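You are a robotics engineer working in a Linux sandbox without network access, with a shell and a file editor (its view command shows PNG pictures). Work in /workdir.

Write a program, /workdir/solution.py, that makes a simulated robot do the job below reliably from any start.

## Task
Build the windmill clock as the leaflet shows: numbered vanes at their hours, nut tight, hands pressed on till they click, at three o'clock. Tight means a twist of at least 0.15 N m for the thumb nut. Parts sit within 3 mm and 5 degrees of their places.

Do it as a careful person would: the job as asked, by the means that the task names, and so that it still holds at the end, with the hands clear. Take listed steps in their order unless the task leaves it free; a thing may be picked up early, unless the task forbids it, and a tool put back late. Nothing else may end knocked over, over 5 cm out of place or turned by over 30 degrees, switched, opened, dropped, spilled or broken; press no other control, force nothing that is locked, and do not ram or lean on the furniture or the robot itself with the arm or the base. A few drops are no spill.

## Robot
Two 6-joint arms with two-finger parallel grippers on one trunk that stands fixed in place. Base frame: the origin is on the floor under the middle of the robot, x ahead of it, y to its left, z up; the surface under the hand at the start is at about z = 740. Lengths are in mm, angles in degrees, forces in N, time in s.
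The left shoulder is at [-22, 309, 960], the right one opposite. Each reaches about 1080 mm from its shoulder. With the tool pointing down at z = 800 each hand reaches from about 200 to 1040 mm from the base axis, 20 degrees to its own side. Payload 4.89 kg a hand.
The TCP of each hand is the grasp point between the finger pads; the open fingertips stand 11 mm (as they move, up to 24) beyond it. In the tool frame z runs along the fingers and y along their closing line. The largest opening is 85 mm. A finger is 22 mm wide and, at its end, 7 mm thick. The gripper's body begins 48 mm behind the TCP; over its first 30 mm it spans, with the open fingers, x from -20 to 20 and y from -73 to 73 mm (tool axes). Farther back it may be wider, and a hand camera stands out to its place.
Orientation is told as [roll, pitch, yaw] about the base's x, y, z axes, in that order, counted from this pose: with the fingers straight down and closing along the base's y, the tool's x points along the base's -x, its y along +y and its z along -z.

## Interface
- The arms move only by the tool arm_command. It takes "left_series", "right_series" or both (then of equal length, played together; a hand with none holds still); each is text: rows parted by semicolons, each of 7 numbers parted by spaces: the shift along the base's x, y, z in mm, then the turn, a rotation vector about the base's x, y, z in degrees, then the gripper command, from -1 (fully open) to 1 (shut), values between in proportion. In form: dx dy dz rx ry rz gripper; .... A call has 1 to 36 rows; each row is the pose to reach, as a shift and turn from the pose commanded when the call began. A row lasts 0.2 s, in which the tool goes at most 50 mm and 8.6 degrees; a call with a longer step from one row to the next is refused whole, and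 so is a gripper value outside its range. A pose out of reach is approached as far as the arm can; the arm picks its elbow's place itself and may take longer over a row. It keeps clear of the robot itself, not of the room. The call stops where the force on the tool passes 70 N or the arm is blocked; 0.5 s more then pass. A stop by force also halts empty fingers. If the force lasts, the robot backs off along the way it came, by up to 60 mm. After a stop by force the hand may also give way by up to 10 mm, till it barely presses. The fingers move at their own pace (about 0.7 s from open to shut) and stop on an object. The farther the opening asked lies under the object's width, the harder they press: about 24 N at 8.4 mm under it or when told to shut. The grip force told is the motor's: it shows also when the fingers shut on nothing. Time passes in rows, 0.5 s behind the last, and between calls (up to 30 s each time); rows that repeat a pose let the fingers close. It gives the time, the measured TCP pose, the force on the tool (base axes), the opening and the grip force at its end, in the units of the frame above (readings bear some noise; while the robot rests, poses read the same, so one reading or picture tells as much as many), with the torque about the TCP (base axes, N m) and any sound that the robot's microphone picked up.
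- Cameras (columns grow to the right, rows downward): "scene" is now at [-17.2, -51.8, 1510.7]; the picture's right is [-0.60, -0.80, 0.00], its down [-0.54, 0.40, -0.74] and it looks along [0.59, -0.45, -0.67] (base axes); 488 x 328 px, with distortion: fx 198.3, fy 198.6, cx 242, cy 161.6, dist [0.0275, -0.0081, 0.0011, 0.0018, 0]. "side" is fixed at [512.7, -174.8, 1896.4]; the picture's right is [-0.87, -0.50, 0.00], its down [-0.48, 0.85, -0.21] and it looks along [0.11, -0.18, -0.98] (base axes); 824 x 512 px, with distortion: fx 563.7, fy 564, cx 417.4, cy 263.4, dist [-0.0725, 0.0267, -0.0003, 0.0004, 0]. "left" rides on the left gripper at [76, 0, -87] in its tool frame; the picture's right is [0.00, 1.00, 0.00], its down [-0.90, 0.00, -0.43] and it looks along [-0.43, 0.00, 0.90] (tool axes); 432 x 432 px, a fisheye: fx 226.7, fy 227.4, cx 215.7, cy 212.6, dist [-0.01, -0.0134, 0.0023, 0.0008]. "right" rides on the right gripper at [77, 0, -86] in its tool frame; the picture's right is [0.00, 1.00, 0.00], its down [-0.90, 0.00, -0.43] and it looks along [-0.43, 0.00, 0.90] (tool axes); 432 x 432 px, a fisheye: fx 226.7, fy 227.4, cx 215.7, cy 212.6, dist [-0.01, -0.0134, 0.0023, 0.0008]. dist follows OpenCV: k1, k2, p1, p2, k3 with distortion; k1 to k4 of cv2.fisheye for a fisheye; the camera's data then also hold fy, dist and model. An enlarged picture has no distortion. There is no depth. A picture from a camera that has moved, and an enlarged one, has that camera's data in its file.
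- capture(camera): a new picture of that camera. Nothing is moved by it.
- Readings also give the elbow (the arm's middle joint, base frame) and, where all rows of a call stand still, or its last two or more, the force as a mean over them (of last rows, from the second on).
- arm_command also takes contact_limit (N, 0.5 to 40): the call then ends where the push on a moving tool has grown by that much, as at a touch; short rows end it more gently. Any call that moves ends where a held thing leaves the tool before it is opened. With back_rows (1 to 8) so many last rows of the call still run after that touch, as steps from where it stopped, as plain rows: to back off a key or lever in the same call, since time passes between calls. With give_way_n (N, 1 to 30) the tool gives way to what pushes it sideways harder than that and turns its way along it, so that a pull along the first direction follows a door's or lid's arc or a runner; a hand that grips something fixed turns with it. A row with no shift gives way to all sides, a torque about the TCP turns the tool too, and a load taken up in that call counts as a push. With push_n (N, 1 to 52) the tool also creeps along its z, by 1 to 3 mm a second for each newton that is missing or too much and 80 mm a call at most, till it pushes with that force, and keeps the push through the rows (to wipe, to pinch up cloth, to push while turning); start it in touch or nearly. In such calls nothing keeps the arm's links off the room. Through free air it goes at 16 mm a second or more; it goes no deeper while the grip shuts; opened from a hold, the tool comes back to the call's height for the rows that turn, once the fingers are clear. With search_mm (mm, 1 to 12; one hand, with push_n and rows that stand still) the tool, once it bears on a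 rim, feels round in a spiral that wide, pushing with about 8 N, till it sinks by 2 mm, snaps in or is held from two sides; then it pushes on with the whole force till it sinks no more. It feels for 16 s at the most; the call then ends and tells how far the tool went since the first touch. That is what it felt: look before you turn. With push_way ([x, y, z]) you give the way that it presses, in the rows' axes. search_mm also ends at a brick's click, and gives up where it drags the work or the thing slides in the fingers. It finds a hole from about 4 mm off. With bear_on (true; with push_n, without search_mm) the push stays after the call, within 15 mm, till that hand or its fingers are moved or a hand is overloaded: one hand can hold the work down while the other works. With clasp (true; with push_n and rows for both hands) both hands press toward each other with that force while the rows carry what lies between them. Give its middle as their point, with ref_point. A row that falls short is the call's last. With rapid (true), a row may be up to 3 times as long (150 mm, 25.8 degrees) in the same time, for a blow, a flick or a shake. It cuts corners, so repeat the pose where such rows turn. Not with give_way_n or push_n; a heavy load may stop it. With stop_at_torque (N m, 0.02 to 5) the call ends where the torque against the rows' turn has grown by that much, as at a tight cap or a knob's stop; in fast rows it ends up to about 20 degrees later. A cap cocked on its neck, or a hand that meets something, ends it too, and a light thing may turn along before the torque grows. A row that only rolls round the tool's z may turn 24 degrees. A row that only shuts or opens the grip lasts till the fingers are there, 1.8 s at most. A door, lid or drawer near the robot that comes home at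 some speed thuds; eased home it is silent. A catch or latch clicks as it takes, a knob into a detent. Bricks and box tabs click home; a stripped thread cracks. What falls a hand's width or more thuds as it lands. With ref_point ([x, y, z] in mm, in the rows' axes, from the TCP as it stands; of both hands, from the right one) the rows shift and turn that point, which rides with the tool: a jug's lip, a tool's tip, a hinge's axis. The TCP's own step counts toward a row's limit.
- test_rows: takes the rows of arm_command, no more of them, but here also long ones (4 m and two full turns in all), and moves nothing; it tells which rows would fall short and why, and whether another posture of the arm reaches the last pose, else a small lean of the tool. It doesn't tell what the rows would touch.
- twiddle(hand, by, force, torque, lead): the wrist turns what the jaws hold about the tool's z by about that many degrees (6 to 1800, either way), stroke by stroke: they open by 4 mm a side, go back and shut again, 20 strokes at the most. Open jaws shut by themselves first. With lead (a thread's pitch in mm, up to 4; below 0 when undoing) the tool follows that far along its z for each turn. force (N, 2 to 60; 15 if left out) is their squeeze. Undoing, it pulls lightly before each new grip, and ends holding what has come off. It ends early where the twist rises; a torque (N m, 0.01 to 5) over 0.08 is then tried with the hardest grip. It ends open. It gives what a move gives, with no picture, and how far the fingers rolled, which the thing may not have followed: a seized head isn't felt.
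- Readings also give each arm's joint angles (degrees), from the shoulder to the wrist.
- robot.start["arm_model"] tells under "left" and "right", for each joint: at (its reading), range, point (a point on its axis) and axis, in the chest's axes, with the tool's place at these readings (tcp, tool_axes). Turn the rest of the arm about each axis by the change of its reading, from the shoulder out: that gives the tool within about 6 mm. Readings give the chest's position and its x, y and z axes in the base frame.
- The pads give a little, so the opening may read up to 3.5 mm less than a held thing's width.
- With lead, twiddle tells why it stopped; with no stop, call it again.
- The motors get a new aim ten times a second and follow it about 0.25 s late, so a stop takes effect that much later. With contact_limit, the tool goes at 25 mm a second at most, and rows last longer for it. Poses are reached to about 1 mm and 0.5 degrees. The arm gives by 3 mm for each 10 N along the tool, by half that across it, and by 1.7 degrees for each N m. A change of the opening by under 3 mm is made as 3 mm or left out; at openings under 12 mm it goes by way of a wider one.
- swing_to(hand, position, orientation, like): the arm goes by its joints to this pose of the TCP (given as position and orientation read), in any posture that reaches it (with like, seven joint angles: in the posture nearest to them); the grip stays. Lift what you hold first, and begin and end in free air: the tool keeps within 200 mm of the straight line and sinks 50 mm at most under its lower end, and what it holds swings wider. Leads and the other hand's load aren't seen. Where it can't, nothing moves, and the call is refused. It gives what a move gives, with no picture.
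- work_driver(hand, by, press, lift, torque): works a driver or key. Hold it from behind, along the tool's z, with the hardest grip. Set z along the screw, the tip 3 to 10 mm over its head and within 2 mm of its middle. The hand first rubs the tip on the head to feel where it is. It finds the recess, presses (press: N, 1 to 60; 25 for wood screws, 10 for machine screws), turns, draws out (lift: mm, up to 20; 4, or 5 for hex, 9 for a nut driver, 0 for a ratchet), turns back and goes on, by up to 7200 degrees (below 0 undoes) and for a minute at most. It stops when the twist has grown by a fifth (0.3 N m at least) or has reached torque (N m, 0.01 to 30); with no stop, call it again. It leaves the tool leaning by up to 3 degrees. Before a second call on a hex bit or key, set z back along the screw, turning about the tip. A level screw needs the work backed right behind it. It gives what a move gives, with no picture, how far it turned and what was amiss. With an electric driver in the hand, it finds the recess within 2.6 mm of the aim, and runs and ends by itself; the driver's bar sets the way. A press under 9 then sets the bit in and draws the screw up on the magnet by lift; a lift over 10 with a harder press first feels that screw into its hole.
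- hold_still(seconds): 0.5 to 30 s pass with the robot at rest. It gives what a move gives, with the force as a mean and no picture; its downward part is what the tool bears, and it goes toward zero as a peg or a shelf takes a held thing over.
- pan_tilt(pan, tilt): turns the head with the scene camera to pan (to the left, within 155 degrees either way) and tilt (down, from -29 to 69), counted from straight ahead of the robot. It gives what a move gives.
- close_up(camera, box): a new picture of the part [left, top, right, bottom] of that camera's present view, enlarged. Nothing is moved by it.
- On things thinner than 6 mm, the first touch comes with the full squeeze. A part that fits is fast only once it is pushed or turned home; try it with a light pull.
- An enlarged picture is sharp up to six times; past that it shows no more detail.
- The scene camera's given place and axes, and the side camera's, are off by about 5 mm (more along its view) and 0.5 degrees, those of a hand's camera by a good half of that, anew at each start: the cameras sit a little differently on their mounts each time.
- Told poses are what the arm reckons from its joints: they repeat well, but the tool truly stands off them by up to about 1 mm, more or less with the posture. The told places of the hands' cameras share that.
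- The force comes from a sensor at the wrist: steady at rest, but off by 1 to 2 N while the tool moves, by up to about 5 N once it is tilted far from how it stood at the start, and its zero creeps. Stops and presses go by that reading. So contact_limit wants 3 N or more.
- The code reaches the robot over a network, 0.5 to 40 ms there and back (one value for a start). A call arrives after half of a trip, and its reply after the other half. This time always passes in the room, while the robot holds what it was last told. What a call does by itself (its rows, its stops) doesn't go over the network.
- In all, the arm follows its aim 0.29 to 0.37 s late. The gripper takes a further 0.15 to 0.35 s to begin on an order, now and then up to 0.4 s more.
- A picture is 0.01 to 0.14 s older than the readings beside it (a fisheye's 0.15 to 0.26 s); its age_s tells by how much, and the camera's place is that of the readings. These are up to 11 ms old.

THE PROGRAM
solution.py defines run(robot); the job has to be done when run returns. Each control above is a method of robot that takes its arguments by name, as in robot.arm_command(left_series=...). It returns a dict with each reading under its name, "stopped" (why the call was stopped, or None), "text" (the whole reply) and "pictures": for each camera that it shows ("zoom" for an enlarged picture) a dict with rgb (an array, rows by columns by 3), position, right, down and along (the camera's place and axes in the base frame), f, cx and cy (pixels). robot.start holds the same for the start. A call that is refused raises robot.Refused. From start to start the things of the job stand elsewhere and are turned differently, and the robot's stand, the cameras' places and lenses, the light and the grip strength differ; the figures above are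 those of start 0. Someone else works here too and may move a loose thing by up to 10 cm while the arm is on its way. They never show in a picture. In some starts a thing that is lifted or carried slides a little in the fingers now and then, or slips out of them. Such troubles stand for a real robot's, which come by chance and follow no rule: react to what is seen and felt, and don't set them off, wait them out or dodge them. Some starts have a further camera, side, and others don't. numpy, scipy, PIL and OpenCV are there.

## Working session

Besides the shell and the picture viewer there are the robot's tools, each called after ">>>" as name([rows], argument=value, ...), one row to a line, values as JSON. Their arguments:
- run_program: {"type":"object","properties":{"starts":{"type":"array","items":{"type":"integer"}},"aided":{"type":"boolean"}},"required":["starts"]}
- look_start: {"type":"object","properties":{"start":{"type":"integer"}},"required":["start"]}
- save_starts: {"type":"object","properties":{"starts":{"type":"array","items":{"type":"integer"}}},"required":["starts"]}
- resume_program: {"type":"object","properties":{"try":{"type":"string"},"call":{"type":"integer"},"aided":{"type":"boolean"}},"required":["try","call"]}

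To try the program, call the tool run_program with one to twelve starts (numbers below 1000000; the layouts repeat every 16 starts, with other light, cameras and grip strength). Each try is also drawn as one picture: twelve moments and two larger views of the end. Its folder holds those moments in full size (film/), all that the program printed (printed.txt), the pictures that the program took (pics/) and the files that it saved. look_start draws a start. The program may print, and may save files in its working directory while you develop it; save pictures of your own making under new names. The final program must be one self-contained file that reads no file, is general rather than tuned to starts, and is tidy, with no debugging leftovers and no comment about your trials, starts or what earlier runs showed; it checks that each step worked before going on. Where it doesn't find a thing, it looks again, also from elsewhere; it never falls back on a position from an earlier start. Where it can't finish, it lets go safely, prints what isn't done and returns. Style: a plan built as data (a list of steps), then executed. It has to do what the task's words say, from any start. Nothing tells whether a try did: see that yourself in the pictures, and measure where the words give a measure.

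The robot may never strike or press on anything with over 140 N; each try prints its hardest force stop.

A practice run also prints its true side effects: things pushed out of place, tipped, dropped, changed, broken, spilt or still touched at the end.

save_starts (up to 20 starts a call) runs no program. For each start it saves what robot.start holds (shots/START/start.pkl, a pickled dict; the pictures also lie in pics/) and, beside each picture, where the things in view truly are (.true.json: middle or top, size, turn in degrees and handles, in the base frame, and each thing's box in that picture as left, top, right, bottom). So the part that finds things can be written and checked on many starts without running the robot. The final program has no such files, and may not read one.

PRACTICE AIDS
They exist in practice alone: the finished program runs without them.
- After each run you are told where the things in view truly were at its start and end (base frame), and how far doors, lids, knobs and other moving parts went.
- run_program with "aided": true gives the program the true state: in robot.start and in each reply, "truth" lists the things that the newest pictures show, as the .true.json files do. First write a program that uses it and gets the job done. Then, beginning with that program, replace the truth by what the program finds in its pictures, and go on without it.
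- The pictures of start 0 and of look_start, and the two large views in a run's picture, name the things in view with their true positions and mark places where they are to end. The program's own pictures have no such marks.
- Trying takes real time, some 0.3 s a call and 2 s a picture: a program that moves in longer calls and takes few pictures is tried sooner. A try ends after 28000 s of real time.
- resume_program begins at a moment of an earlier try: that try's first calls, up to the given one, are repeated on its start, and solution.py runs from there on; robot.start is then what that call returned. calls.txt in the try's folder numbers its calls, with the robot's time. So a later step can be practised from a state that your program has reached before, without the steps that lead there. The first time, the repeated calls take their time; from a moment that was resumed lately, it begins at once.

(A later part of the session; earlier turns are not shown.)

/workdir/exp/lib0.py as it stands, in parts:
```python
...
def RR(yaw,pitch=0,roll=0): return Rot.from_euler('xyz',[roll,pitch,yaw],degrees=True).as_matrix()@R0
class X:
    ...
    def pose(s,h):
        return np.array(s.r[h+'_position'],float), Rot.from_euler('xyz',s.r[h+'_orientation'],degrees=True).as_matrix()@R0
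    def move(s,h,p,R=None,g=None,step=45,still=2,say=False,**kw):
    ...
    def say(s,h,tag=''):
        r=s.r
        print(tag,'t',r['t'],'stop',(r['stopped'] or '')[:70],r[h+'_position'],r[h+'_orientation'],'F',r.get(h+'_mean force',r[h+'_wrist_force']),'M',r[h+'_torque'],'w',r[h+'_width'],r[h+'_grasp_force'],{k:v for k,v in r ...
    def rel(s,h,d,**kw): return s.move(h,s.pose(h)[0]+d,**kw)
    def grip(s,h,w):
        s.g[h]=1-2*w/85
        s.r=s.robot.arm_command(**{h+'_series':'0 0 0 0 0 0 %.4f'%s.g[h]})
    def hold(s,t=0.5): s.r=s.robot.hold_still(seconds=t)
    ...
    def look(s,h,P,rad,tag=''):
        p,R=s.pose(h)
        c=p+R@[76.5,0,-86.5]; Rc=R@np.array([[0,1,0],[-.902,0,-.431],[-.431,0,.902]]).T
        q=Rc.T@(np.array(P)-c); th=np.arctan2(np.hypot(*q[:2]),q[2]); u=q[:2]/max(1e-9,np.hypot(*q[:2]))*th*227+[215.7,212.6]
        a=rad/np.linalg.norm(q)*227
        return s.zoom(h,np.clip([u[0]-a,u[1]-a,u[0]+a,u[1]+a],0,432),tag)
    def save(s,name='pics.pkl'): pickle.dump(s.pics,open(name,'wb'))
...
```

>>> resume_program(try="runs/007_start8", call=60)

```text
start 8: the program ran to its end; ended at 119 s after 18 calls; force stops 0; side effects: clock base is still touched; picture: runs/008_start8/film.png
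truly, at the start (base frame, mm): plain vane middle [750.0, -230.0, 753.0], turned -90.0 degrees; plain vane middle [750.0, 200.0, 753.0], turned -90.0 degrees; number three vane middle [910.0, 266.0, 754.0], turned 90.0 degrees; plain vane middle [750.0, -362.0, 753.0], turned -90.0 degrees; plain vane middle [750.0, 266.0, 753.0], turned 90.0 degrees; number six vane middle [750.0, -296.0, 754.0], turned 90.0 degrees; plain vane middle [706.0, 432.0, 753.0], turned 138.0 degrees; plain vane middle [910.0, 200.0, 753.0], turned -90.0 degrees; number nine vane middle [750.0, 332.0, 754.0], turned -90.0 degrees; plain vane middle [910.0, 332.0, 753.0], turned -90.0 degrees; plain vane middle [895.0, 436.0, 753.0], turned 173.0 degrees; hub cover middle [920.0, -265.0, 757.0], turned -90.0 degrees; thumb nut middle [734.0, -495.0, 745.0], turned -132.0 degrees; hour hand middle [888.0, -365.0, 754.0], turned 0.0 degrees; minute hand middle [890.0, -468.0, 754.0], turned -41.0 degrees
truly, at the end (base frame, mm): plain vane middle [789.0, -95.0, 773.0], turned 151.0 degrees; plain vane middle [750.0, 200.0, 753.0], turned -90.0 degrees; number three vane middle [910.0, 266.0, 754.0], turned 90.0 degrees; plain vane middle [789.0, 65.0, 773.0], turned 30.0 degrees; plain vane middle [750.0, 266.0, 753.0], turned 90.0 degrees; number six vane middle [750.0, -296.0, 754.0], turned 90.0 degrees; plain vane middle [706.0, 432.0, 753.0], turned 138.0 degrees; plain vane middle [910.0, 200.0, 753.0], turned -90.0 degrees; number nine vane middle [750.0, 332.0, 754.0], turned -90.0 degrees; plain vane middle [910.0, 332.0, 753.0], turned -90.0 degrees; plain vane middle [895.0, 436.0, 753.0], turned 173.0 degrees; hub cover middle [834.0, -15.0, 786.0], turned -90.0 degrees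; thumb nut middle [761.0, -369.0, 754.0], turned -133.0 degrees; hour hand middle [888.0, -365.0, 754.0], turned 0.0 degrees; minute hand middle [890.0, -468.0, 754.0], turned -41.0 degrees; clock frame middle [852.0, -15.0, 787.0], turned -90.0 degrees
gripped nut t 107.4 stop  [762.8, -367.7, 773.8] [0.4, -0.1, 1.9] F [0.4, -0.29, 0.62] M [-0.02, 0.1, 0.01] w 26.0 37.6 
 t 108.8 stop stopped in row 4 (right hand): the held thing left the tool; the comma [763.3, -368.5, 860.2] [-0.2, 0.2, 1.8] F [-0.43, -0.08, -0.06] M [0.07, 0.06, 0.0] w 0.0 28.7 
 t 116.8 stop stopped in row 6 (right hand): the force on the tool changed by as muc [835.9, -14.4, 848.3] [0.3, 0.1, 0.0] F [0.4, 0.0, 1.2] M [0.02, 0.06, 0.02] w 0.0 28.8 
nut touch; seat [835.6  -15.1  818.08] t 116.8 stop stopped in row 6 (right hand): the force on the tool changed by as muc [835.9, -14.4, 848.3] [0.3, 0.1, 0.0] F [0.4, 0.0, 1.2] M [0.02, 0.06, 0.02] w 0.0 28.8 
twiddle 6 t 119.1 stop the jaws are shut, and hold nothing [835.9, -14.4, 848.3] [0.3, 0.1, 0.0] F [0.25, -0.37, 0.27] M [0.06, 0.03, 0.02] w 0.0 28.8 {'fingers rolled': 0.0, 'strokes': 0}
-21.6, -8.4, 0.0, 111.4, 103.0, 90.0, -21.5]
left_elbow: [5.1, 391.0, 1380.0]
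right_position: [835.9, -14.4, 848.3]
right_orientation: [0.3, 0.1, 0.0]
right_wrist_force: [0.2, -0.4, 0.1]
right_mean force: [0.25, -0.37, 0.27]
right_torque: [0.06, 0.03, 0.02]
right_width: 0.0
right_grasp_force: 28.8
right_joint angles: [18.7, 62.8, 0.0, 36.5, 99.4, 89.7, 18.7]
right_elbow: [416.0, -292.0, 1153.9]
chest position: [-0.1, 0.1, 959.8]
chest axes: [[1.0, 0.0, 0.0], [0.0, 1.0, 0.0], [0.0, 0.0, 1.0]]
head pan, tilt: [1.8, 43.1]
fingers rolled: 0.0
strokes: 0
stopped: the jaws are shut, and hold nothing
```

```bash
cd /workdir; cat > exp/e5.py <<'EOF'
def ext(w): return np.interp(w,[0,20,30,40,50,65,85],[23.8,24,23.3,22.2,20.7,17.5,11])
def run(robot):
    x=X(robot); h='right'; x.g[h]=1
    def exact(p,R):
        x.move(h,p,R); x.move(h,p,R,still=1)
    def tp(P): 
        p,R=x.pose(h); return p+R@P
    g=np.array([762.8,-368,749+ext(26)]); R=RR(2)
    x.g[h]=1-2*42/85; x.move(h,[g[0],g[1],850],R)
    for dz,w in ((1.5,21),(1.5,0),(0.7,0),(1.5,17),(3,0),(3,21)):
        x.grip(h,42); exact(g+[0,0,10],R); exact(g+[0,0,dz],R); x.grip(h,w); x.hold(); x.say(h,'gripped %s %s'%(dz,w)); x.look(h,tp([0,0,20]),25,'grip')
        x.rel(h,[0,0,5]); x.hold(3); x.say(h,'  lifted'); x.look(h,tp([0,0,20]),25,'lift')
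        x.rel(h,[0,0,80]); x.say(h,'  lifted'); x.look(h,tp([0,0,20]),25,'high')
        if x.r['right_width']<10: break
        exact(g+[0,0,dz+.5],R)
    x.save()
EOF
cat exp/lib0.py exp/e5.py > solution.py
```

```text
(no output)
```

>>> resume_program(try="runs/007_start8", call=60)

```text
start 8: the program ran to its end; ended at 206 s after 91 calls; force stops 0; side effects: clock nut is still touched; picture: runs/009_start8/film.png
truly, at the start (base frame, mm): plain vane middle [750.0, -230.0, 753.0], turned -90.0 degrees; plain vane middle [750.0, 200.0, 753.0], turned -90.0 degrees; number three vane middle [910.0, 266.0, 754.0], turned 90.0 degrees; plain vane middle [750.0, -362.0, 753.0], turned -90.0 degrees; plain vane middle [750.0, 266.0, 753.0], turned 90.0 degrees; number six vane middle [750.0, -296.0, 754.0], turned 90.0 degrees; plain vane middle [706.0, 432.0, 753.0], turned 138.0 degrees; plain vane middle [910.0, 200.0, 753.0], turned -90.0 degrees; number nine vane middle [750.0, 332.0, 754.0], turned -90.0 degrees; plain vane middle [910.0, 332.0, 753.0], turned -90.0 degrees; plain vane middle [895.0, 436.0, 753.0], turned 173.0 degrees; hub cover middle [920.0, -265.0, 757.0], turned -90.0 degrees; thumb nut middle [734.0, -495.0, 745.0], turned -132.0 degrees; hour hand middle [888.0, -365.0, 754.0], turned 0.0 degrees; minute hand middle [890.0, -468.0, 754.0], turned -41.0 degrees
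truly, at the end (base frame, mm): plain vane middle [789.0, -95.0, 773.0], turned 151.0 degrees; plain vane middle [750.0, 200.0, 753.0], turned -90.0 degrees; number three vane middle [910.0, 266.0, 754.0], turned 90.0 degrees; plain vane middle [789.0, 65.0, 773.0], turned 30.0 degrees; plain vane middle [750.0, 266.0, 753.0], turned 90.0 degrees; number six vane middle [750.0, -296.0, 754.0], turned 90.0 degrees; plain vane middle [706.0, 432.0, 753.0], turned 138.0 degrees; plain vane middle [910.0, 200.0, 753.0], turned -90.0 degrees; number nine vane middle [750.0, 332.0, 754.0], turned -90.0 degrees; plain vane middle [910.0, 332.0, 753.0], turned -90.0 degrees; plain vane middle [895.0, 436.0, 753.0], turned 173.0 degrees; hub cover middle [834.0, -15.0, 786.0], turned -90.0 degrees; thumb nut middle [762.0, -368.0, 755.0], turned -133.0 degrees; hour hand middle [887.0, -365.0, 754.0], turned 0.0 degrees; minute hand middle [890.0, -468.0, 754.0], turned -41.0 degrees; clock work board middle [835.0, -15.0, 744.0], turned -90.0 degrees
gripped 1.5 21 t 107.6 stop  [763.5, -367.6, 773.9] [0.1, 0.2, 2.3] F [0.13, -0.35, 0.36] M [0.07, 0.06, 0.01] w 26.0 29.1 
  lifted t 112.5 stop  [763.5, -367.5, 778.9] [0.1, 0.2, 2.3] F [0.19, -0.42, -0.91] M [0.08, 0.05, 0.0] w 26.0 29.2 
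  lifted t 114.0 stop  [763.0, -367.5, 859.0] [0.1, -0.1, 2.3] F [-0.27, -0.01, -0.56] M [-0.01, 0.0, 0.0] w 26.0 28.8 
gripped 1.5 0 t 125.9 stop  [762.4, -367.7, 774.9] [0.2, 0.1, 1.8] F [0.17, 0.66, 0.23] M [-0.06, 0.05, 0.01] w 26.0 37.4 
  lifted t 130.8 stop  [762.6, -367.9, 779.6] [0.2, 0.1, 1.8] F [0.15, -0.34, -0.67] M [0.07, 0.01, 0.0] w 26.0 38.0 
  lifted t 132.3 stop  [762.6, -368.6, 859.4] [0.2, 0.1, 1.8] F [-0.3, -0.19, -0.42] M [0.03, 0.06, -0.01] w 26.0 38.0 
gripped 0.7 0 t 144.0 stop  [762.8, -367.6, 773.4] [-0.1, -0.1, 2.1] F [0.01, 0.2, -0.17] M [-0.01, 0.02, 0.0] w 26.0 37.9 
  lifted t 148.8 stop  [762.9, -367.7, 778.3] [-0.2, -0.1, 2.1] F [0.12, -0.05, -0.68] M [0.0, 0.04, -0.01] w 26.0 37.9 
  lifted t 150.4 stop  [762.8, -367.8, 858.8] [-0.2, -0.1, 2.1] F [-0.38, -0.23, -0.46] M [0.04, 0.01, 0.0] w 26.0 38.0 
gripped 1.5 17 t 161.4 stop  [763.0, -368.6, 774.5] [0.4, -0.1, 2.1] F [0.27, -0.23, -0.08] M [0.04, 0.03, 0.0] w 26.0 31.3 
  lifted t 166.2 stop  [763.0, -368.9, 779.5] [0.4, -0.1, 2.1] F [0.57, -0.56, -0.69] M [0.08, 0.08, 0.01] w 26.0 30.6 
  lifted t 167.7 stop  [762.8, -368.6, 859.2] [0.4, -0.1, 2.1] F [-0.07, 0.09, -0.37] M [0.0, 0.07, 0.0] w 26.0 30.8 
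gripped 3 0 t 179.0 stop  [762.8, -368.4, 775.6] [-0.1, 0.1, 2.1] F [0.09, -0.53, 0.26] M [0.06, 0.0, 0.01] w 26.0 37.8 
  lifted t 183.8 stop  [762.8, -368.4, 780.6] [-0.1, 0.1, 2.1] F [0.21, -0.02, -0.68] M [0.01, 0.09, 0.01] w 26.0 37.9 
  lifted t 185.3 stop  [762.9, -368.2, 860.4] [-0.1, 0.1, 2.1] F [-0.45, -0.08, -0.37] M [0.03, 0.02, 0.0] w 26.0 37.3 
gripped 3 21 t 197.0 stop  [762.7, -368.0, 775.5] [-0.1, 0.1, 2.1] F [0.05, 0.02, 0.29] M [0.01, 0.01, 0.01] w 26.0 29.6 
  lifted t 201.8 stop  [762.7, -367.9, 780.3] [-0.1, 0.1, 2.1] F [0.22, -0.27, -0.68] M [0.07, 0.07, -0.02] w 26.0 29.1 
  lifted t 203.3 stop  [762.8, -367.8, 860.8] [-0.1, 0.1, 2.1] F [-0.5, 0.13, -0.46] M [0.03, 0.03, 0.0] w 26.0 29.3
```

```bash
cd /workdir; grep -n ' 150.4' runs/009_start8/calls.txt; cat > exp/e4.py <<'EOF'
def ext(w): return np.interp(w,[0,20,30,40,50,65,85],[23.8,24,23.3,22.2,20.7,17.5,11])
def run(robot):
    x=X(robot); h='right'; x.g[h]=1
    C=np.array([835.6,-15.1,0.])
    def exact(p,R):
        x.move(h,p,R); x.move(h,p,R,still=1)
    def tp(P): 
        p,R=x.pose(h); return p+R@P
    t=C+[0,0,773.4+44]
    exact(t+[0,0,45],RR(0)); exact(t+[0,0,35],RR(0)); x.look(h,tp([0,0,20]),30,'nut hover')
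    x.move(h,t,RR(0),step=2,contact_limit=4); x.say(h,'nut touch; seat %s'%t); x.look(h,tp([0,0,20]),30,'nut touch')
    for k in range(3):
        t0=time.time()
        x.r=robot.twiddle(hand=h,by=1800,lead=1.25,torque=0.25); x.say(h,'twiddle %d'%(time.time()-t0)); x.look(h,tp([0,0,20]),60,'twiddled')
        print(x.r['text'].split('head pan')[1])
    x.save()
EOF
cat exp/lib0.py exp/e4.py > solution.py
```

```text
103:103 150.4 s arm_command
104:104 150.4 s close_up
```

>>> resume_program(try="runs/009_start8", call=103)

```text
start 8: the program ran to its end; ended at 343 s after 13 calls; force stops 0; side effects: none; picture: runs/010_start8/film.png
truly, at the start (base frame, mm): plain vane middle [750.0, -230.0, 753.0], turned -90.0 degrees; plain vane middle [750.0, 200.0, 753.0], turned -90.0 degrees; number three vane middle [910.0, 266.0, 754.0], turned 90.0 degrees; plain vane middle [750.0, -362.0, 753.0], turned -90.0 degrees; plain vane middle [750.0, 266.0, 753.0], turned 90.0 degrees; number six vane middle [750.0, -296.0, 754.0], turned 90.0 degrees; plain vane middle [706.0, 432.0, 753.0], turned 138.0 degrees; plain vane middle [910.0, 200.0, 753.0], turned -90.0 degrees; number nine vane middle [750.0, 332.0, 754.0], turned -90.0 degrees; plain vane middle [910.0, 332.0, 753.0], turned -90.0 degrees; plain vane middle [895.0, 436.0, 753.0], turned 173.0 degrees; hub cover middle [920.0, -265.0, 757.0], turned -90.0 degrees; thumb nut middle [734.0, -495.0, 745.0], turned -132.0 degrees; hour hand middle [888.0, -365.0, 754.0], turned 0.0 degrees; minute hand middle [890.0, -468.0, 754.0], turned -41.0 degrees
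truly, at the end (base frame, mm): plain vane middle [816.0, 76.0, 773.0], turned 12.0 degrees; plain vane middle [750.0, 200.0, 753.0], turned -90.0 degrees; number three vane middle [910.0, 266.0, 754.0], turned 90.0 degrees; plain vane middle [923.0, -43.0, 773.0], turned -108.0 degrees; plain vane middle [750.0, 266.0, 753.0], turned 90.0 degrees; number six vane middle [750.0, -296.0, 754.0], turned 90.0 degrees; plain vane middle [706.0, 432.0, 753.0], turned 138.0 degrees; plain vane middle [910.0, 200.0, 753.0], turned -90.0 degrees; number nine vane middle [750.0, 332.0, 754.0], turned -90.0 degrees; plain vane middle [910.0, 332.0, 753.0], turned -90.0 degrees; plain vane middle [895.0, 436.0, 753.0], turned 173.0 degrees; hub cover middle [836.0, -14.0, 786.0], turned 132.0 degrees; thumb nut middle [836.0, -15.0, 799.0], turned 53.0 degrees; hour hand middle [888.0, -365.0, 754.0], turned 0.0 degrees; minute hand middle [890.0, -468.0, 754.0], turned -41.0 degrees; clock frame middle [823.0, -26.0, 787.0], turned 132.0 degrees
 t 160.7 stop stopped in row 17 (right hand): the force on the tool changed by as mu [836.3, -15.3, 825.7] [-0.1, -0.1, -0.1] F [0.7, -0.5, 0.7] M [0.08, 0.02, 0.01] w 26.0 37.5 
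nut touch; seat [835.6 -15.1 817.4] t 160.7 stop stopped in row 17 (right hand): the force on the tool changed by as mu [836.3, -15.3, 825.7] [-0.1, -0.1, -0.1] F [0.7, -0.5, 0.7] M [0.08, 0.02, 0.01] w 26.0 37.5 
twiddle 158 t 227.7 stop  [836.2, -13.7, 823.1] [0.6, -0.6, -129.2] F [0.37, 0.19, 0.0] M [-0.05, 0.09, 0.01] w 39.2 0.1 {'fingers rolled': 1030.0, 'strokes': 7}
, tilt: [1.8, 43.1]
fingers rolled: 1030.0
strokes: 7
twiddle 119 t 293.4 stop  [836.3, -14.5, 820.8] [0.1, -0.3, -128.5] F [0.1, -0.02, -0.06] M [-0.02, 0.05, 0.01] w 39.2 0.1 {'fingers rolled': 900.0, 'strokes': 6}
, tilt: [1.8, 43.1]
fingers rolled: 900.0
strokes: 6
twiddle 129 t 343.4 stop the twist at the wrist rose to the torque asked for [834.6, -15.1, 819.1] [-0.5, 0.9, 38.4] F [-0.12, -0.28, -0.17] M [0.04, -0.02, 0.0] w 39.2 0.1 {'fingers rolled': 372.0, 'strokes': 5}
, tilt: [1.8, 43.1]
fingers rolled: 372.0
strokes: 5
stopped: the twist at the wrist rose to the torque asked for
```

```bash
cd /workdir; cat > exp/e6.py <<'EOF'
def ext(w): return np.interp(w,[0,20,30,40,50,65,85],[23.8,24,23.3,22.2,20.7,17.5,11])
def run(robot):
    x=X(robot); h='right'; x.g[h]=1
    C=np.array([835.6,-15.1,0.])
    def exact(p,R):
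        x.move(h,p,R); x.move(h,p,R,still=1)
    def tp(P): 
        p,R=x.pose(h); return p+R@P
    def roll(deg,step,g,**kw):
        n=int(np.ceil(abs(deg)/step)); t0=time.time()
        rows=['0 0 0 0 0 %.3f %.3f'%(deg*k/n,g) for k in list(range(1,n+1))+[n]]
        x.r=robot.arm_command(right_series='; '.join(rows),**kw); x.say(h,'roll %d (%.0f s)'%(deg,time.time()-t0))
    t=C+[0,0,773.4+45]
    x.move(h,t+[0,0,45],RR(90)); exact(t+[0,0,45],RR(160)); exact(t+[0,0,35],RR(160))
    x.move(h,t,RR(160),step=2,contact_limit=4); x.say(h,'nut touch; seat %s'%t)
    for k in range(9):
        y0=x.r['right_orientation'][2]
        roll(-300,24,1,push_n=4,stop_at_torque=0.1)
        if x.r['stopped']: break
        x.grip(h,36); roll(300,24,x.g[h]); x.grip(h,0)
    x.look(h,tp([0,0,20]),90,'run down'); x.hold(); x.say(h)
    print(x.r['right_joint angles'])
    x.grip(h,36); x.say(h,'open'); roll(60,24,x.g[h]); x.grip(h,0); x.hold(); x.say(h,'shut')
    roll(0.001,24,1,push_n=15); 
    roll(-60,2,1,push_n=15,stop_at_torque=0.25); x.hold(); x.say(h,'tight')
    x.grip(h,36); x.say(h,'open'); x.rel(h,[0,0,45]); x.move(h,C+[0,0,870],RR(0));  x.look(h,tp([0,0,80]),90,'tight')
    # hour hand, by the hub
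    g=np.array([855.5,-365,749+2+ext(18)]); R=RR(0)
    x.move(h,[g[0],g[1],870],R); exact(g+[0,0,20],R); exact(g,R); x.look(h,tp([-20,0,20]),50,'hour'); x.grip(h,0); x.hold(); x.say(h,'gripped'); x.look(h,tp([-20,0,20]),50,'hour')
    x.move(h,[g[0],g[1],865],R); x.look(h,tp([-20,0,20]),50,'hour'); x.move(h,[C[0],C[1],865],RR(-90)); exact([C[0],C[1],g[2]+80],RR(-90)); x.look(h,tp([0,0,30]),30,'hour hover')
    x.save()
EOF
cat exp/lib0.py exp/e6.py > solution.py
```

```text
(no output)
```

>>> resume_program(try="runs/009_start8", call=103)

```text
start 8: the program ran to its end; ended at 240 s after 55 calls; force stops 0; side effects: none; picture: runs/011_start8/film.png
truly, at the start (base frame, mm): plain vane middle [750.0, -230.0, 753.0], turned -90.0 degrees; plain vane middle [750.0, 200.0, 753.0], turned -90.0 degrees; number three vane middle [910.0, 266.0, 754.0], turned 90.0 degrees; plain vane middle [750.0, -362.0, 753.0], turned -90.0 degrees; plain vane middle [750.0, 266.0, 753.0], turned 90.0 degrees; number six vane middle [750.0, -296.0, 754.0], turned 90.0 degrees; plain vane middle [706.0, 432.0, 753.0], turned 138.0 degrees; plain vane middle [910.0, 200.0, 753.0], turned -90.0 degrees; number nine vane middle [750.0, 332.0, 754.0], turned -90.0 degrees; plain vane middle [910.0, 332.0, 753.0], turned -90.0 degrees; plain vane middle [895.0, 436.0, 753.0], turned 173.0 degrees; hub cover middle [920.0, -265.0, 757.0], turned -90.0 degrees; thumb nut middle [734.0, -495.0, 745.0], turned -132.0 degrees; hour hand middle [888.0, -365.0, 754.0], turned 0.0 degrees; minute hand middle [890.0, -468.0, 754.0], turned -41.0 degrees
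truly, at the end (base frame, mm): plain vane middle [786.0, -97.0, 773.0], turned 150.0 degrees; plain vane middle [750.0, 200.0, 753.0], turned -90.0 degrees; number three vane middle [910.0, 266.0, 754.0], turned 90.0 degrees; plain vane middle [786.0, 63.0, 773.0], turned 30.0 degrees; plain vane middle [750.0, 266.0, 753.0], turned 90.0 degrees; number six vane middle [750.0, -296.0, 754.0], turned 90.0 degrees; plain vane middle [706.0, 432.0, 753.0], turned 138.0 degrees; plain vane middle [910.0, 200.0, 753.0], turned -90.0 degrees; number nine vane middle [750.0, 332.0, 754.0], turned -90.0 degrees; plain vane middle [910.0, 332.0, 753.0], turned -90.0 degrees; plain vane middle [895.0, 436.0, 753.0], turned 173.0 degrees; hub cover middle [832.0, -18.0, 786.0], turned -90.0 degrees; thumb nut middle [832.0, -17.0, 802.0], turned -74.0 degrees; hour hand middle [888.0, -365.0, 754.0], turned 0.0 degrees; minute hand middle [890.0, -468.0, 754.0], turned -41.0 degrees; clock frame middle [849.0, -17.0, 787.0], turned -90.0 degrees
.02] w 26.0 38.0 
roll 300 (3 s) t 171.4 stop  [835.7, -14.9, 827.8] [0.0, 0.0, 160.0] F [0.1, -0.4, -0.1] M [0.08, 0.03, 0.0] w 36.4 0.1 
roll -300 (16 s) t 176.6 stop  [835.8, -14.8, 827.2] [-0.1, 0.0, -140.1] F [-0.6, 0.4, 4.0] M [0.01, 0.03, 0.03] w 26.0 37.8 
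roll 300 (4 s) t 181.2 stop  [835.8, -14.9, 825.3] [0.1, 0.1, 159.8] F [0.5, -0.2, 0.3] M [0.04, 0.08, 0.0] w 36.4 0.1 
roll -300 (14 s) t 186.6 stop  [836.0, -14.7, 824.2] [0.0, 0.1, -140.5] F [0.0, -0.5, 3.8] M [0.01, 0.09, 0.04] w 26.0 37.8 
roll 300 (3 s) t 191.2 stop  [836.1, -14.9, 822.9] [0.1, 0.1, 160.0] F [0.1, 0.1, 0.4] M [-0.01, 0.02, -0.01] w 36.4 0.0 
roll -300 (15 s) t 196.4 stop  [836.0, -14.5, 822.1] [0.0, 0.2, -140.3] F [-0.4, -0.6, 3.9] M [0.0, 0.02, 0.03] w 26.0 37.8 
roll 300 (4 s) t 201.2 stop  [836.1, -15.0, 819.8] [0.0, 0.0, 159.9] F [0.2, -0.2, -0.1] M [0.03, 0.03, 0.01] w 36.4 0.1 
roll -300 (15 s) t 206.4 stop  [836.0, -14.6, 819.0] [-0.1, 0.1, -140.3] F [-0.4, 0.0, 4.4] M [-0.01, 0.01, 0.02] w 26.0 38.0 
roll 300 (4 s) t 211.4 stop  [836.3, -14.9, 817.4] [-0.1, 0.2, 159.9] F [0.4, -0.1, -0.2] M [0.03, 0.07, 0.01] w 36.4 0.1 
roll -300 (8 s) t 214.1 stop stopped in row 3 (right hand): the torque grew by the amount asked; th [836.1, -14.8, 817.5] [0.0, 0.2, 129.1] F [1.0, 0.8, 0.5] M [-0.01, -0.02, 0.01] w 26.0 37.5 
 t 215.1 stop  [836.2, -14.8, 817.5] [0.0, 0.2, 130.5] F [0.7, 0.44, 0.75] M [0.03, 0.04, -0.02] w 26.0 38.0 
[18.8, 64.1, 0.0, 38.6, 102.8, 90.1, -111.7]
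open t 216.4 stop  [836.1, -14.9, 817.6] [0.0, 0.2, 130.5] F [0.35, 0.09, -0.09] M [0.03, 0.05, 0.0] w 36.0 0.1 
roll 60 (2 s) t 217.9 stop  [836.1, -14.8, 817.4] [0.0, 0.1, -169.6] F [0.4, 0.0, -0.2] M [0.0, 0.08, 0.02] w 36.0 0.0 
shut t 220.2 stop  [836.2, -15.2, 817.6] [0.1, 0.2, -169.6] F [0.63, -2.0, 0.53] M [-0.07, 0.0, 0.03] w 26.0 37.8 
roll 0 (5 s) t 221.3 stop  [836.2, -15.2, 817.5] [0.0, 0.2, -169.6] F [-1.96, -2.5, 11.22] M [-0.05, 0.15, 0.01] w 26.0 38.0 
roll -60 (12 s) t 224.0 stop stopped in row 5 (right hand): the torque grew by the amount asked; th [836.1, -16.0, 817.5] [0.0, 0.2, -178.0] F [0.6, -1.3, 0.7] M [0.01, 0.03, -0.11] w 26.0 37.8 
tight t 225.0 stop  [836.1, -16.0, 817.5] [0.0, 0.2, -177.7] F [0.36, -0.66, 0.36] M [0.03, 0.01, -0.07] w 26.0 38.2 
open t 226.3 stop  [836.1, -16.1, 817.6] [0.0, 0.2, -177.7] F [0.32, 0.08, -0.33] M [-0.02, 0.03, 0.01] w 36.0 0.1 
gripped t 236.0 stop  [835.6, -15.6, 861.5] [1.0, 0.0, -165.9] F [0.34, 0.16, -0.12] M [-0.02, 0.04, 0.01] w 0.0 30.6
```

```bash
cd /workdir; cat > exp/e7.py <<'EOF'
def run(robot):
    x=X(robot); h='right'
    rng=np.random.default_rng(0)
    aimp,aimR=x.pose(h)
    def send(p,R,step=45,still=1,**kw):
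        nonlocal aimp,aimR
        d=p-aimp; w=Rot.from_matrix(R@aimR.T).as_rotvec(degrees=True)
        n=int(max(np.linalg.norm(d)/step,np.linalg.norm(w)/8,0))+1
        rows=[list(d*k/n)+list(w*k/n)+[-1] for k in range(1,n+1)]; rows+=[rows[-1]]*still
        x.r=robot.arm_command(right_series='; '.join(' '.join('%.4f'%v for v in row) for row in rows),**kw)
        aimp,aimR=p.copy(),R.copy()
    def err(p,R):
        q,S=x.pose(h); return q-p, Rot.from_matrix(S@R.T).as_rotvec(degrees=True)
    def f(p,R):
        a,b=err(p,R); return ' '.join('%5.1f'%v for v in np.r_[a,b])
    for p,yaw in [([760,-200,900],0),([880,-100,880],-60),([700,0,870],100),([870,-15,860],20),([650,-350,880],-100)]:
        p=np.array(p,float); R=RR(yaw); send(p,R); s=f(p,R); x.hold(1); print('arrive',s,'| held',f(p,R))
        for k in range(3):
            a,b=err(p,R); send(aimp-a,Rot.from_rotvec(-b,degrees=True).as_matrix()@aimR); print('   corr',f(p,R))
        p=p-[0,0,10]; send(aimp-[0,0,10],aimR,step=2,contact_limit=8); print('   down',f(p,R))
        p=p-[0,0,10]; send(aimp-[0,0,10],aimR,step=2,contact_limit=8); print('   down',f(p,R))
        send(aimp,aimR); print('   still',f(p,R))
EOF
cat exp/lib0.py exp/e7.py > solution.py
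```

```text
(no output)
```

>>> run_program(starts=[8,3,13,14])

```text
start 8: the program ran to its end; ended at 68 s after 40 calls; force stops 0; side effects: none; picture: runs/012_start8/film.png
truly, at the start (base frame, mm): plain vane middle [750.0, -230.0, 753.0], turned -90.0 degrees; plain vane middle [750.0, 200.0, 753.0], turned -90.0 degrees; number three vane middle [910.0, 266.0, 754.0], turned 90.0 degrees; plain vane middle [750.0, -362.0, 753.0], turned -90.0 degrees; plain vane middle [750.0, 266.0, 753.0], turned 90.0 degrees; number six vane middle [750.0, -296.0, 754.0], turned 90.0 degrees; plain vane middle [706.0, 432.0, 753.0], turned 138.0 degrees; plain vane middle [910.0, 200.0, 753.0], turned -90.0 degrees; number nine vane middle [750.0, 332.0, 754.0], turned -90.0 degrees; plain vane middle [910.0, 332.0, 753.0], turned -90.0 degrees; plain vane middle [895.0, 436.0, 753.0], turned 173.0 degrees; hub cover middle [920.0, -265.0, 757.0], turned -90.0 degrees; thumb nut middle [734.0, -495.0, 745.0], turned -132.0 degrees; hour hand middle [888.0, -365.0, 754.0], turned 0.0 degrees; minute hand middle [890.0, -468.0, 754.0], turned -41.0 degrees
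truly, at the end (base frame, mm): plain vane middle [750.0, -230.0, 753.0], turned -90.0 degrees; plain vane middle [750.0, 200.0, 753.0], turned -90.0 degrees; number three vane middle [910.0, 266.0, 754.0], turned 90.0 degrees; plain vane middle [750.0, -362.0, 753.0], turned -90.0 degrees; plain vane middle [750.0, 266.0, 753.0], turned 90.0 degrees; number six vane middle [750.0, -296.0, 754.0], turned 90.0 degrees; plain vane middle [706.0, 432.0, 753.0], turned 138.0 degrees; plain vane middle [910.0, 200.0, 753.0], turned -90.0 degrees; number nine vane middle [750.0, 332.0, 754.0], turned -90.0 degrees; plain vane middle [910.0, 332.0, 753.0], turned -90.0 degrees; plain vane middle [895.0, 436.0, 753.0], turned 173.0 degrees; hub cover middle [920.0, -265.0, 757.0], turned -90.0 degrees; thumb nut middle [734.0, -495.0, 745.0], turned -132.0 degrees; hour hand middle [888.0, -365.0, 754.0], turned 0.0 degrees; minute hand middle [890.0, -468.0, 754.0], turned -41.0 degrees; clock frame middle [852.0, -15.0, 787.0], turned -90.0 degrees
arrive  -0.5   0.4  -0.7   0.0   0.1   0.0 | held  -0.4   0.2  -0.6   0.0   0.0   0.0
   corr   0.5   0.2   0.6   0.0   0.0   0.0
   corr  -0.1  -0.1  -0.3   0.0   0.0   0.0
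   corr  -0.1  -0.2  -0.4   0.0   0.0   0.0
   down   0.0   0.2   0.5   0.0   0.0   0.0
   down  -0.2   0.3   0.0   0.0   0.0   0.0
   still  -0.2   0.3   0.1   0.0   0.0   0.0
arrive  -0.6  -0.3  -0.1  -0.0   0.2  -0.1 | held  -0.6  -0.5   0.1  -0.0   0.2   0.0
   corr   0.4   0.6  -0.2   0.1  -0.3   0.0
   corr   0.7  -0.3   0.1  -0.0   0.2   0.0
   corr  -0.5   0.9   0.2  -0.0   0.2   0.0
   down  -0.6   0.9  -0.2   0.1  -0.3   0.0
   down  -0.9   0.9   0.3   0.1  -0.3   0.0
   still  -0.9   0.8   0.4   0.0  -0.2   0.0
arrive  -0.3  -0.1  -0.5   0.1   0.0   0.0 | held  -0.2  -0.1  -0.2   0.1   0.0   0.0
   corr  -0.2  -0.1  -0.3   0.1   0.0   0.0
   corr  -0.2  -0.1  -0.3   0.1   0.0   0.0
   corr   0.7   0.2   1.0  -0.4  -0.1  -0.0
   down   0.8   0.1   0.8  -0.4   0.0  -0.0
   down   0.7  -0.1   1.1  -0.4   0.0  -0.0
   still   0.7  -0.1   1.1  -0.4   0.0  -0.0
arrive   0.1   0.2  -0.1  -0.1   0.3  -0.1 | held   0.1   0.3  -0.1  -0.1   0.3  -0.0
   corr   0.0   0.3   0.0  -0.0  -0.2  -0.0
   corr   0.0   0.3  -0.1  -0.0  -0.2  -0.0
   corr   0.1  -1.0  -0.3  -0.1   0.3  -0.0
   down  -0.2  -1.1   0.2  -0.1   0.3  -0.0
   down  -0.3  -0.9   0.3  -0.1   0.3  -0.0
   still  -0.3  -0.9   0.4  -0.1   0.3  -0.0
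arrive  -0.3   0.0   0.1  -0.1   0.1  -0.1 | held  -0.3   0.3   0.0  -0.1   0.1  -0.0
   corr  -0.3   0.2   0.0  -0.1   0.1  -0.0
   corr   0.5  -0.4   0.0  -0.1  -0.4   0.0
   corr   0.5  -0.4   0.0   0.4   0.1   0.0
   down   0.1  -0.3  -0.5   0.4   0.1   0.0
   down   0.1  -0.4  -0.4   0.4   0.1   0.0
   still   0.1  -0.4  -0.4   0.4   0.1   0.0

start 3: the program ran to its end; ended at 65 s after 40 calls; force stops 0; side effects: none; picture: runs/012_start3/film.png
truly, at the start (base frame, mm): plain vane middle [750.0, -230.0, 753.0], turned -90.0 degrees; plain vane middle [750.0, 200.0, 753.0], turned -90.0 degrees; number three vane middle [910.0, 266.0, 754.0], turned 90.0 degrees; plain vane middle [750.0, -362.0, 753.0], turned -90.0 degrees; plain vane middle [750.0, 266.0, 753.0], turned 90.0 degrees; number six vane middle [750.0, -296.0, 754.0], turned 90.0 degrees; plain vane middle [738.0, 439.0, 753.0], turned -123.0 degrees; plain vane middle [910.0, 200.0, 753.0], turned -90.0 degrees; number nine vane middle [750.0, 332.0, 754.0], turned -90.0 degrees; plain vane middle [910.0, 332.0, 753.0], turned -90.0 degrees; plain vane middle [910.0, 398.0, 753.0], turned 90.0 degrees; hub cover middle [920.0, -265.0, 757.0], turned -90.0 degrees; thumb nut middle [745.0, -430.0, 754.0], turned -90.0 degrees; hour hand middle [888.0, -365.0, 754.0], turned 0.0 degrees; minute hand middle [904.0, -449.0, 754.0], turned -91.0 degrees
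truly, at the end (base frame, mm): plain vane middle [750.0, -230.0, 753.0], turned -90.0 degrees; plain vane middle [750.0, 200.0, 753.0], turned -90.0 degrees; number three vane middle [910.0, 266.0, 754.0], turned 90.0 degrees; plain vane middle [750.0, -362.0, 753.0], turned -90.0 degrees; plain vane middle [750.0, 266.0, 753.0], turned 90.0 degrees; number six vane middle [750.0, -296.0, 754.0], turned 90.0 degrees; plain vane middle [738.0, 439.0, 753.0], turned -123.0 degrees; plain vane middle [910.0, 200.0, 753.0], turned -90.0 degrees; number nine vane middle [750.0, 332.0, 754.0], turned -90.0 degrees; plain vane middle [910.0, 332.0, 753.0], turned -90.0 degrees; plain vane middle [910.0, 398.0, 753.0], turned 90.0 degrees; hub cover middle [920.0, -265.0, 757.0], turned -90.0 degrees; thumb nut middle [745.0, -430.0, 754.0], turned -90.0 degrees; hour hand middle [888.0, -365.0, 754.0], turned 0.0 degrees; minute hand middle [904.0, -449.0, 754.0], turned -91.0 degrees; clock frame middle [852.0, -15.0, 787.0], turned -90.0 degrees
arrive  -0.4   0.6  -0.6   0.0   0.1   0.0 | held  -0.3   0.5  -0.6   0.0   0.0  -0.1
   corr  -0.2  -0.6   0.2   0.0   0.0  -0.1
   corr   0.7   0.4   0.2   0.0   0.0  -0.1
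   corr  -0.2   0.4   0.1   0.0   0.0   0.5
   down   0.3  -0.5   0.0   0.0   0.0   0.4
   down  -0.1  -0.4  -0.3   0.0   0.0   0.4
   still  -0.1  -0.4  -0.1   0.0   0.0   0.4
arrive   0.1   0.1  -0.2  -0.2   0.1   0.2 | held   0.1   0.0  -0.3  -0.2   0.1   0.2
   corr   0.1  -0.1  -0.3   0.4   0.1  -0.3
   corr   0.2  -0.2   0.5  -0.1  -0.4   0.2
   corr   0.1   0.0  -0.3  -0.2   0.1   0.2
   down   0.1   0.0  -0.3  -0.1   0.2   0.2
   down  -0.3   0.1  -0.3  -0.2   0.1   0.2
   still  -0.3   0.1  -0.2  -0.2   0.1   0.2
arrive  -0.4  -0.1   0.1   0.1  -0.1   0.1 | held  -0.3  -0.2   0.0   0.1  -0.1   0.1
   corr  -0.3  -0.2   0.1   0.1  -0.1   0.1
   corr   0.9   0.7   0.0   0.1  -0.1   0.1
   corr  -0.1   0.2   0.3  -0.4   0.3  -0.3
   down  -0.4   0.0  -0.6  -0.4   0.4  -0.3
   down  -0.3   0.0  -0.9  -0.4   0.4  -0.3
   still  -0.3   0.0  -0.8  -0.4   0.4  -0.3
arrive  -0.4   0.1  -0.4  -0.2   0.0   0.0 | held  -0.3   0.2  -0.1  -0.2   0.0   0.1
   corr   0.7  -0.1  -0.1   0.2  -0.0   0.1
   corr  -0.3   0.1   0.2   0.2  -0.0   0.1
   corr  -0.4   0.2   0.1  -0.3  -0.0  -0.4
   down  -0.4   0.2  -0.2  -0.2   0.0  -0.4
   down  -0.6   0.1  -0.4  -0.2   0.0  -0.4
   still  -0.6   0.1  -0.4  -0.2   0.0  -0.4
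arrive  -0.4  -0.2  -0.1   0.1  -0.1  -0.1 | held  -0.2   0.0  -0.1  -0.0  -0.1  -0.0
   corr  -0.2   0.0  -0.1  -0.0  -0.1  -0.0
   corr  -0.2   0.0  -0.1  -0.0  -0.1  -0.0
   corr   0.8   0.2  -0.1  -0.0   0.4  -0.0
   down   0.8   0.3   0.1   0.1   0.4   0.0
   down   0.5   0.2   0.4   0.1   0.4   0.0
   still   0.5   0.2   0.4   0.1   0.4   0.0

start 13: the program ran to its end; ended at 65 s after 40 calls; force stops 0; side effects: none; picture: runs/012_start13/film.png
truly, at the start (base frame, mm): plain vane middle [800.0, -180.0, 753.0], turned -90.0 degrees; plain vane middle [800.0, 250.0, 753.0], turned -90.0 degrees; number three vane middle [960.0, 316.0, 754.0], turned 90.0 degrees; plain vane middle [800.0, -312.0, 753.0], turned -90.0 degrees; plain vane middle [800.0, 316.0, 753.0], turned 90.0 degrees; number six vane middle [800.0, -246.0, 754.0], turned 90.0 degrees; plain vane middle [786.0, 482.0, 753.0], turned -87.0 degrees; plain vane middle [960.0, 250.0, 753.0], turned -90.0 degrees; number nine vane middle [800.0, 382.0, 754.0], turned -90.0 degrees; plain vane middle [960.0, 382.0, 753.0], turned -90.0 degrees; plain vane middle [960.0, 448.0, 753.0], turned 90.0 degrees; hub cover middle [959.0, -215.0, 757.0], turned -89.0 degrees; thumb nut middle [812.0, -401.0, 754.0], turned 47.0 degrees; hour hand middle [938.0, -315.0, 754.0], turned 0.0 degrees; minute hand middle [965.0, -434.0, 754.0], turned 151.0 degrees
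truly, at the end (base frame, mm): plain vane middle [800.0, -180.0, 753.0], turned -90.0 degrees; plain vane middle [800.0, 250.0, 753.0], turned -90.0 degrees; number three vane middle [960.0, 316.0, 754.0], turned 90.0 degrees; plain vane middle [800.0, -312.0, 753.0], turned -90.0 degrees; plain vane middle [800.0, 316.0, 753.0], turned 90.0 degrees; number six vane middle [800.0, -246.0, 754.0], turned 90.0 degrees; plain vane middle [786.0, 482.0, 753.0], turned -87.0 degrees; plain vane middle [960.0, 250.0, 753.0], turned -90.0 degrees; number nine vane middle [800.0, 382.0, 754.0], turned -90.0 degrees; plain vane middle [960.0, 382.0, 753.0], turned -90.0 degrees; plain vane middle [960.0, 448.0, 753.0], turned 90.0 degrees; hub cover middle [959.0, -215.0, 757.0], turned -89.0 degrees; thumb nut middle [812.0, -401.0, 754.0], turned 47.0 degrees; hour hand middle [938.0, -315.0, 754.0], turned 0.0 degrees; minute hand middle [965.0, -434.0, 754.0], turned 151.0 degrees
arrive  -0.6   0.4  -0.2   0.0   0.1   0.0 | held   0.6   0.3   0.0   0.0   0.0   0.0
   corr  -0.7   0.1   0.0   0.0   0.0   0.0
   corr   0.4  -0.6   0.0   0.0   0.0   0.0
   corr   0.1   0.6  -0.2   0.0   0.0   0.0
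   down  -0.6   0.5   0.3   0.0   0.0   0.0
   down  -0.1   0.6   0.1   0.0   0.0   0.0
   still  -0.1   0.6   0.3   0.0   0.0   0.0
arrive   0.6   0.5   0.1  -0.0   0.2   0.2 | held   0.6   0.2   0.3   0.0   0.1   0.3
   corr  -0.3   0.2   0.2   0.0   0.1  -0.2
   corr  -0.3   0.2  -0.2   0.1  -0.3  -0.2
   corr   0.1  -1.1  -0.3   0.0   0.1   0.3
   down  -0.1  -0.8  -0.1   0.0   0.1   0.3
   down   0.2  -0.5  -0.1   0.0   0.1   0.3
   still   0.3  -0.4   0.1   0.0   0.1   0.3
arrive   0.1  -0.3   0.0   0.2   0.0  -0.2 | held   0.2  -0.4  -0.1   0.2   0.0  -0.2
   corr   0.2   0.8   0.0  -0.3   0.0   0.3
   corr   0.2  -0.5  -0.3   0.2   0.0  -0.2
   corr  -1.1   0.9   0.0  -0.3   0.0   0.3
   down  -0.5  -0.3   0.8  -0.3   0.0   0.3
   down  -0.7   0.6   0.4  -0.3   0.0   0.3
   still  -0.7   0.6   0.5  -0.3   0.0   0.3
arrive   0.1   0.3  -0.3  -0.1   0.2  -0.1 | held   0.1   0.3   0.0  -0.1   0.2   0.0
   corr   0.0   0.4   0.1  -0.1  -0.4  -0.0
   corr  -0.1  -0.7   0.1   0.4   0.1   0.0
   corr  -0.1   0.1   0.2  -0.1   0.2   0.0
   down   0.0   0.2  -0.2  -0.1   0.2   0.0
   down   0.1   0.2  -0.1  -0.1   0.2   0.0
   still   0.1   0.2   0.0  -0.1   0.2   0.0
arrive  -0.4  -0.3   0.3  -0.1   0.2  -0.0 | held  -0.2  -0.1   0.3  -0.1   0.2   0.1
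   corr  -0.4   0.0  -0.8  -0.1  -0.3   0.1
   corr   0.9   0.1   0.3  -0.2  -0.3   0.1
   corr  -0.1   0.1   0.4   0.4   0.2  -0.4
   down  -0.3  -0.2   0.2   0.4   0.2  -0.4
   down   0.1  -0.2   0.2   0.4   0.2  -0.4
   still   0.0  -0.2   0.2   0.4   0.2  -0.4

start 14: the program ran to its end; ended at 66 s after 40 calls; force stops 0; side effects: none; picture: runs/012_start14/film.png
truly, at the start (base frame, mm): plain vane middle [800.0, -230.0, 753.0], turned -90.0 degrees; plain vane middle [800.0, 200.0, 753.0], turned -90.0 degrees; number three vane middle [960.0, 266.0, 754.0], turned 90.0 degrees; plain vane middle [800.0, -362.0, 753.0], turned -90.0 degrees; plain vane middle [800.0, 266.0, 753.0], turned 90.0 degrees; number six vane middle [800.0, -296.0, 754.0], turned 90.0 degrees; plain vane middle [788.0, 443.0, 752.0], turned 122.0 degrees; plain vane middle [960.0, 200.0, 753.0], turned -90.0 degrees; number nine vane middle [800.0, 332.0, 754.0], turned -90.0 degrees; plain vane middle [960.0, 332.0, 753.0], turned -90.0 degrees; plain vane middle [959.0, 438.0, 753.0], turned 105.0 degrees; hub cover middle [970.0, -265.0, 757.0], turned -90.0 degrees; thumb nut middle [789.0, -451.0, 754.0], turned -30.0 degrees; hour hand middle [938.0, -365.0, 754.0], turned 0.0 degrees; minute hand middle [884.0, -417.0, 754.0], turned 94.0 degrees; clock frame middle [902.0, -15.0, 787.0], turned -90.0 degrees
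truly, at the end (base frame, mm): plain vane middle [800.0, -230.0, 753.0], turned -90.0 degrees; plain vane middle [800.0, 200.0, 753.0], turned -90.0 degrees; number three vane middle [960.0, 266.0, 754.0], turned 90.0 degrees; plain vane middle [800.0, -362.0, 753.0], turned -90.0 degrees; plain vane middle [800.0, 266.0, 753.0], turned 90.0 degrees; number six vane middle [800.0, -296.0, 754.0], turned 90.0 degrees; plain vane middle [788.0, 443.0, 752.0], turned 122.0 degrees; plain vane middle [960.0, 200.0, 753.0], turned -90.0 degrees; number nine vane middle [800.0, 332.0, 754.0], turned -90.0 degrees; plain vane middle [960.0, 332.0, 753.0], turned -90.0 degrees; plain vane middle [959.0, 438.0, 753.0], turned 105.0 degrees; hub cover middle [970.0, -265.0, 757.0], turned -90.0 degrees; thumb nut middle [789.0, -451.0, 754.0], turned -30.0 degrees; hour hand middle [938.0, -365.0, 754.0], turned 0.0 degrees; minute hand middle [884.0, -417.0, 754.0], turned 94.0 degrees; clock work board middle [885.0, -15.0, 744.0], turned -90.0 degrees
arrive  -0.4   0.5  -0.1   0.0   0.0   0.0 | held  -0.3   0.3   0.0   0.0   0.0   0.0
   corr  -0.3   0.3   0.0   0.0   0.0   0.0
   corr   0.7  -0.9   0.0   0.0   0.0   0.0
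   corr  -0.3   0.2   0.0   0.0   0.0   0.0
   down  -0.3   0.2   0.4   0.0   0.0   0.0
   down  -0.3   0.0  -0.4   0.0   0.0   0.0
   still  -0.3   0.1  -0.3   0.0   0.0   0.0
arrive   0.0   0.5   0.0  -0.0   0.2   0.2 | held   0.1   0.2   0.3   0.0   0.1   0.2
   corr  -0.1   0.1  -0.2   0.1  -0.3  -0.3
   corr   0.1   0.1  -0.1   0.0   0.1   0.2
   corr   0.1   0.1  -0.2   0.0   0.1   0.2
   down   0.1   0.2  -0.1  -0.0   0.2   0.2
   down   0.2  -0.8  -0.2   0.0   0.1   0.2
   still   0.2  -0.7  -0.1   0.0   0.1   0.2
arrive  -0.2  -0.2  -0.3   0.0  -0.2  -0.0 | held  -0.1  -0.3  -0.4   0.0  -0.2  -0.0
   corr   0.1   0.5   0.8   0.0   0.3   0.0
   corr  -0.1   0.3  -0.3   0.0  -0.2  -0.1
   corr   0.1  -0.7  -0.2   0.0  -0.2  -0.1
   down   0.0  -0.8   0.0   0.0  -0.2  -0.1
   down   0.3  -0.5  -0.4   0.0  -0.2  -0.1
   still   0.3  -0.5  -0.2   0.0  -0.2  -0.1
arrive   0.1   0.3  -0.1   0.0   0.0   0.0 | held   0.1   0.3   0.0   0.0   0.0   0.1
   corr   0.1   0.3   0.0   0.0   0.0   0.1
   corr   0.3  -0.6   0.1   0.0   0.0   0.1
   corr  -0.8   0.3  -0.2   0.0   0.0  -0.5
   down  -0.9   0.4  -0.3   0.0   0.0  -0.4
   down  -1.1   0.4   0.0   0.0   0.0  -0.4
   still  -1.1   0.4   0.0   0.0   0.0  -0.4
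arrive  -0.6   0.0   0.1   0.1   0.1  -0.1 | held  -0.5   0.1   0.1   0.1   0.2   0.0
   corr   0.7   0.1   0.0  -0.4  -0.3  -0.1
   corr  -0.1   0.0   0.0   0.2   0.3  -0.1
   corr  -0.2   0.0  -0.1  -0.2  -0.3  -0.1
   down  -0.3   0.1   0.1  -0.2  -0.3  -0.1
   down   0.1   0.0   0.1  -0.2  -0.3  -0.1
   still   0.1   0.0   0.1  -0.2  -0.3  -0.1
```

```bash
cd /workdir; ls runs; cat runs/*_start8/printed.txt | tail -35 | head -21; echo; head -14 runs/*_start13/printed.txt
```

```text
002_start1
003_start8
004_start8
005_start8
006_start8
007_start8
008_start8
009_start8
010_start8
011_start8
012_start13
012_start14
012_start3
012_start8
arrive  -0.5   0.4  -0.7   0.0   0.1   0.0 | held  -0.4   0.2  -0.6   0.0   0.0   0.0
   corr   0.5   0.2   0.6   0.0   0.0   0.0
   corr  -0.1  -0.1  -0.3   0.0   0.0   0.0
   corr  -0.1  -0.2  -0.4   0.0   0.0   0.0
   down   0.0   0.2   0.5   0.0   0.0   0.0
   down  -0.2   0.3   0.0   0.0   0.0   0.0
   still  -0.2   0.3   0.1   0.0   0.0   0.0
arrive  -0.6  -0.3  -0.1  -0.0   0.2  -0.1 | held  -0.6  -0.5   0.1  -0.0   0.2   0.0
   corr   0.4   0.6  -0.2   0.1  -0.3   0.0
   corr   0.7  -0.3   0.1  -0.0   0.2   0.0
   corr  -0.5   0.9   0.2  -0.0   0.2   0.0
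   down  -0.6   0.9  -0.2   0.1  -0.3   0.0
   down  -0.9   0.9   0.3   0.1  -0.3   0.0
   still  -0.9   0.8   0.4   0.0  -0.2   0.0
arrive  -0.3  -0.1  -0.5   0.1   0.0   0.0 | held  -0.2  -0.1  -0.2   0.1   0.0   0.0
   corr  -0.2  -0.1  -0.3   0.1   0.0   0.0
   corr  -0.2  -0.1  -0.3   0.1   0.0   0.0
   corr   0.7   0.2   1.0  -0.4  -0.1  -0.0
   down   0.8   0.1   0.8  -0.4   0.0  -0.0
   down   0.7  -0.1   1.1  -0.4   0.0  -0.0
   still   0.7  -0.1   1.1  -0.4   0.0  -0.0

arrive  -0.6   0.4  -0.2   0.0   0.1   0.0 | held   0.6   0.3   0.0   0.0   0.0   0.0
   corr  -0.7   0.1   0.0   0.0   0.0   0.0
   corr   0.4  -0.6   0.0   0.0   0.0   0.0
   corr   0.1   0.6  -0.2   0.0   0.0   0.0
   down  -0.6   0.5   0.3   0.0   0.0   0.0
   down  -0.1   0.6   0.1   0.0   0.0   0.0
   still  -0.1   0.6   0.3   0.0   0.0   0.0
arrive   0.6   0.5   0.1  -0.0   0.2   0.2 | held   0.6   0.2   0.3   0.0   0.1   0.3
   corr  -0.3   0.2   0.2   0.0   0.1  -0.2
   corr  -0.3   0.2  -0.2   0.1  -0.3  -0.2
   corr   0.1  -1.1  -0.3   0.0   0.1   0.3
   down  -0.1  -0.8  -0.1   0.0   0.1   0.3
   down   0.2  -0.5  -0.1   0.0   0.1   0.3
   still   0.3  -0.4   0.1   0.0   0.1   0.3
```

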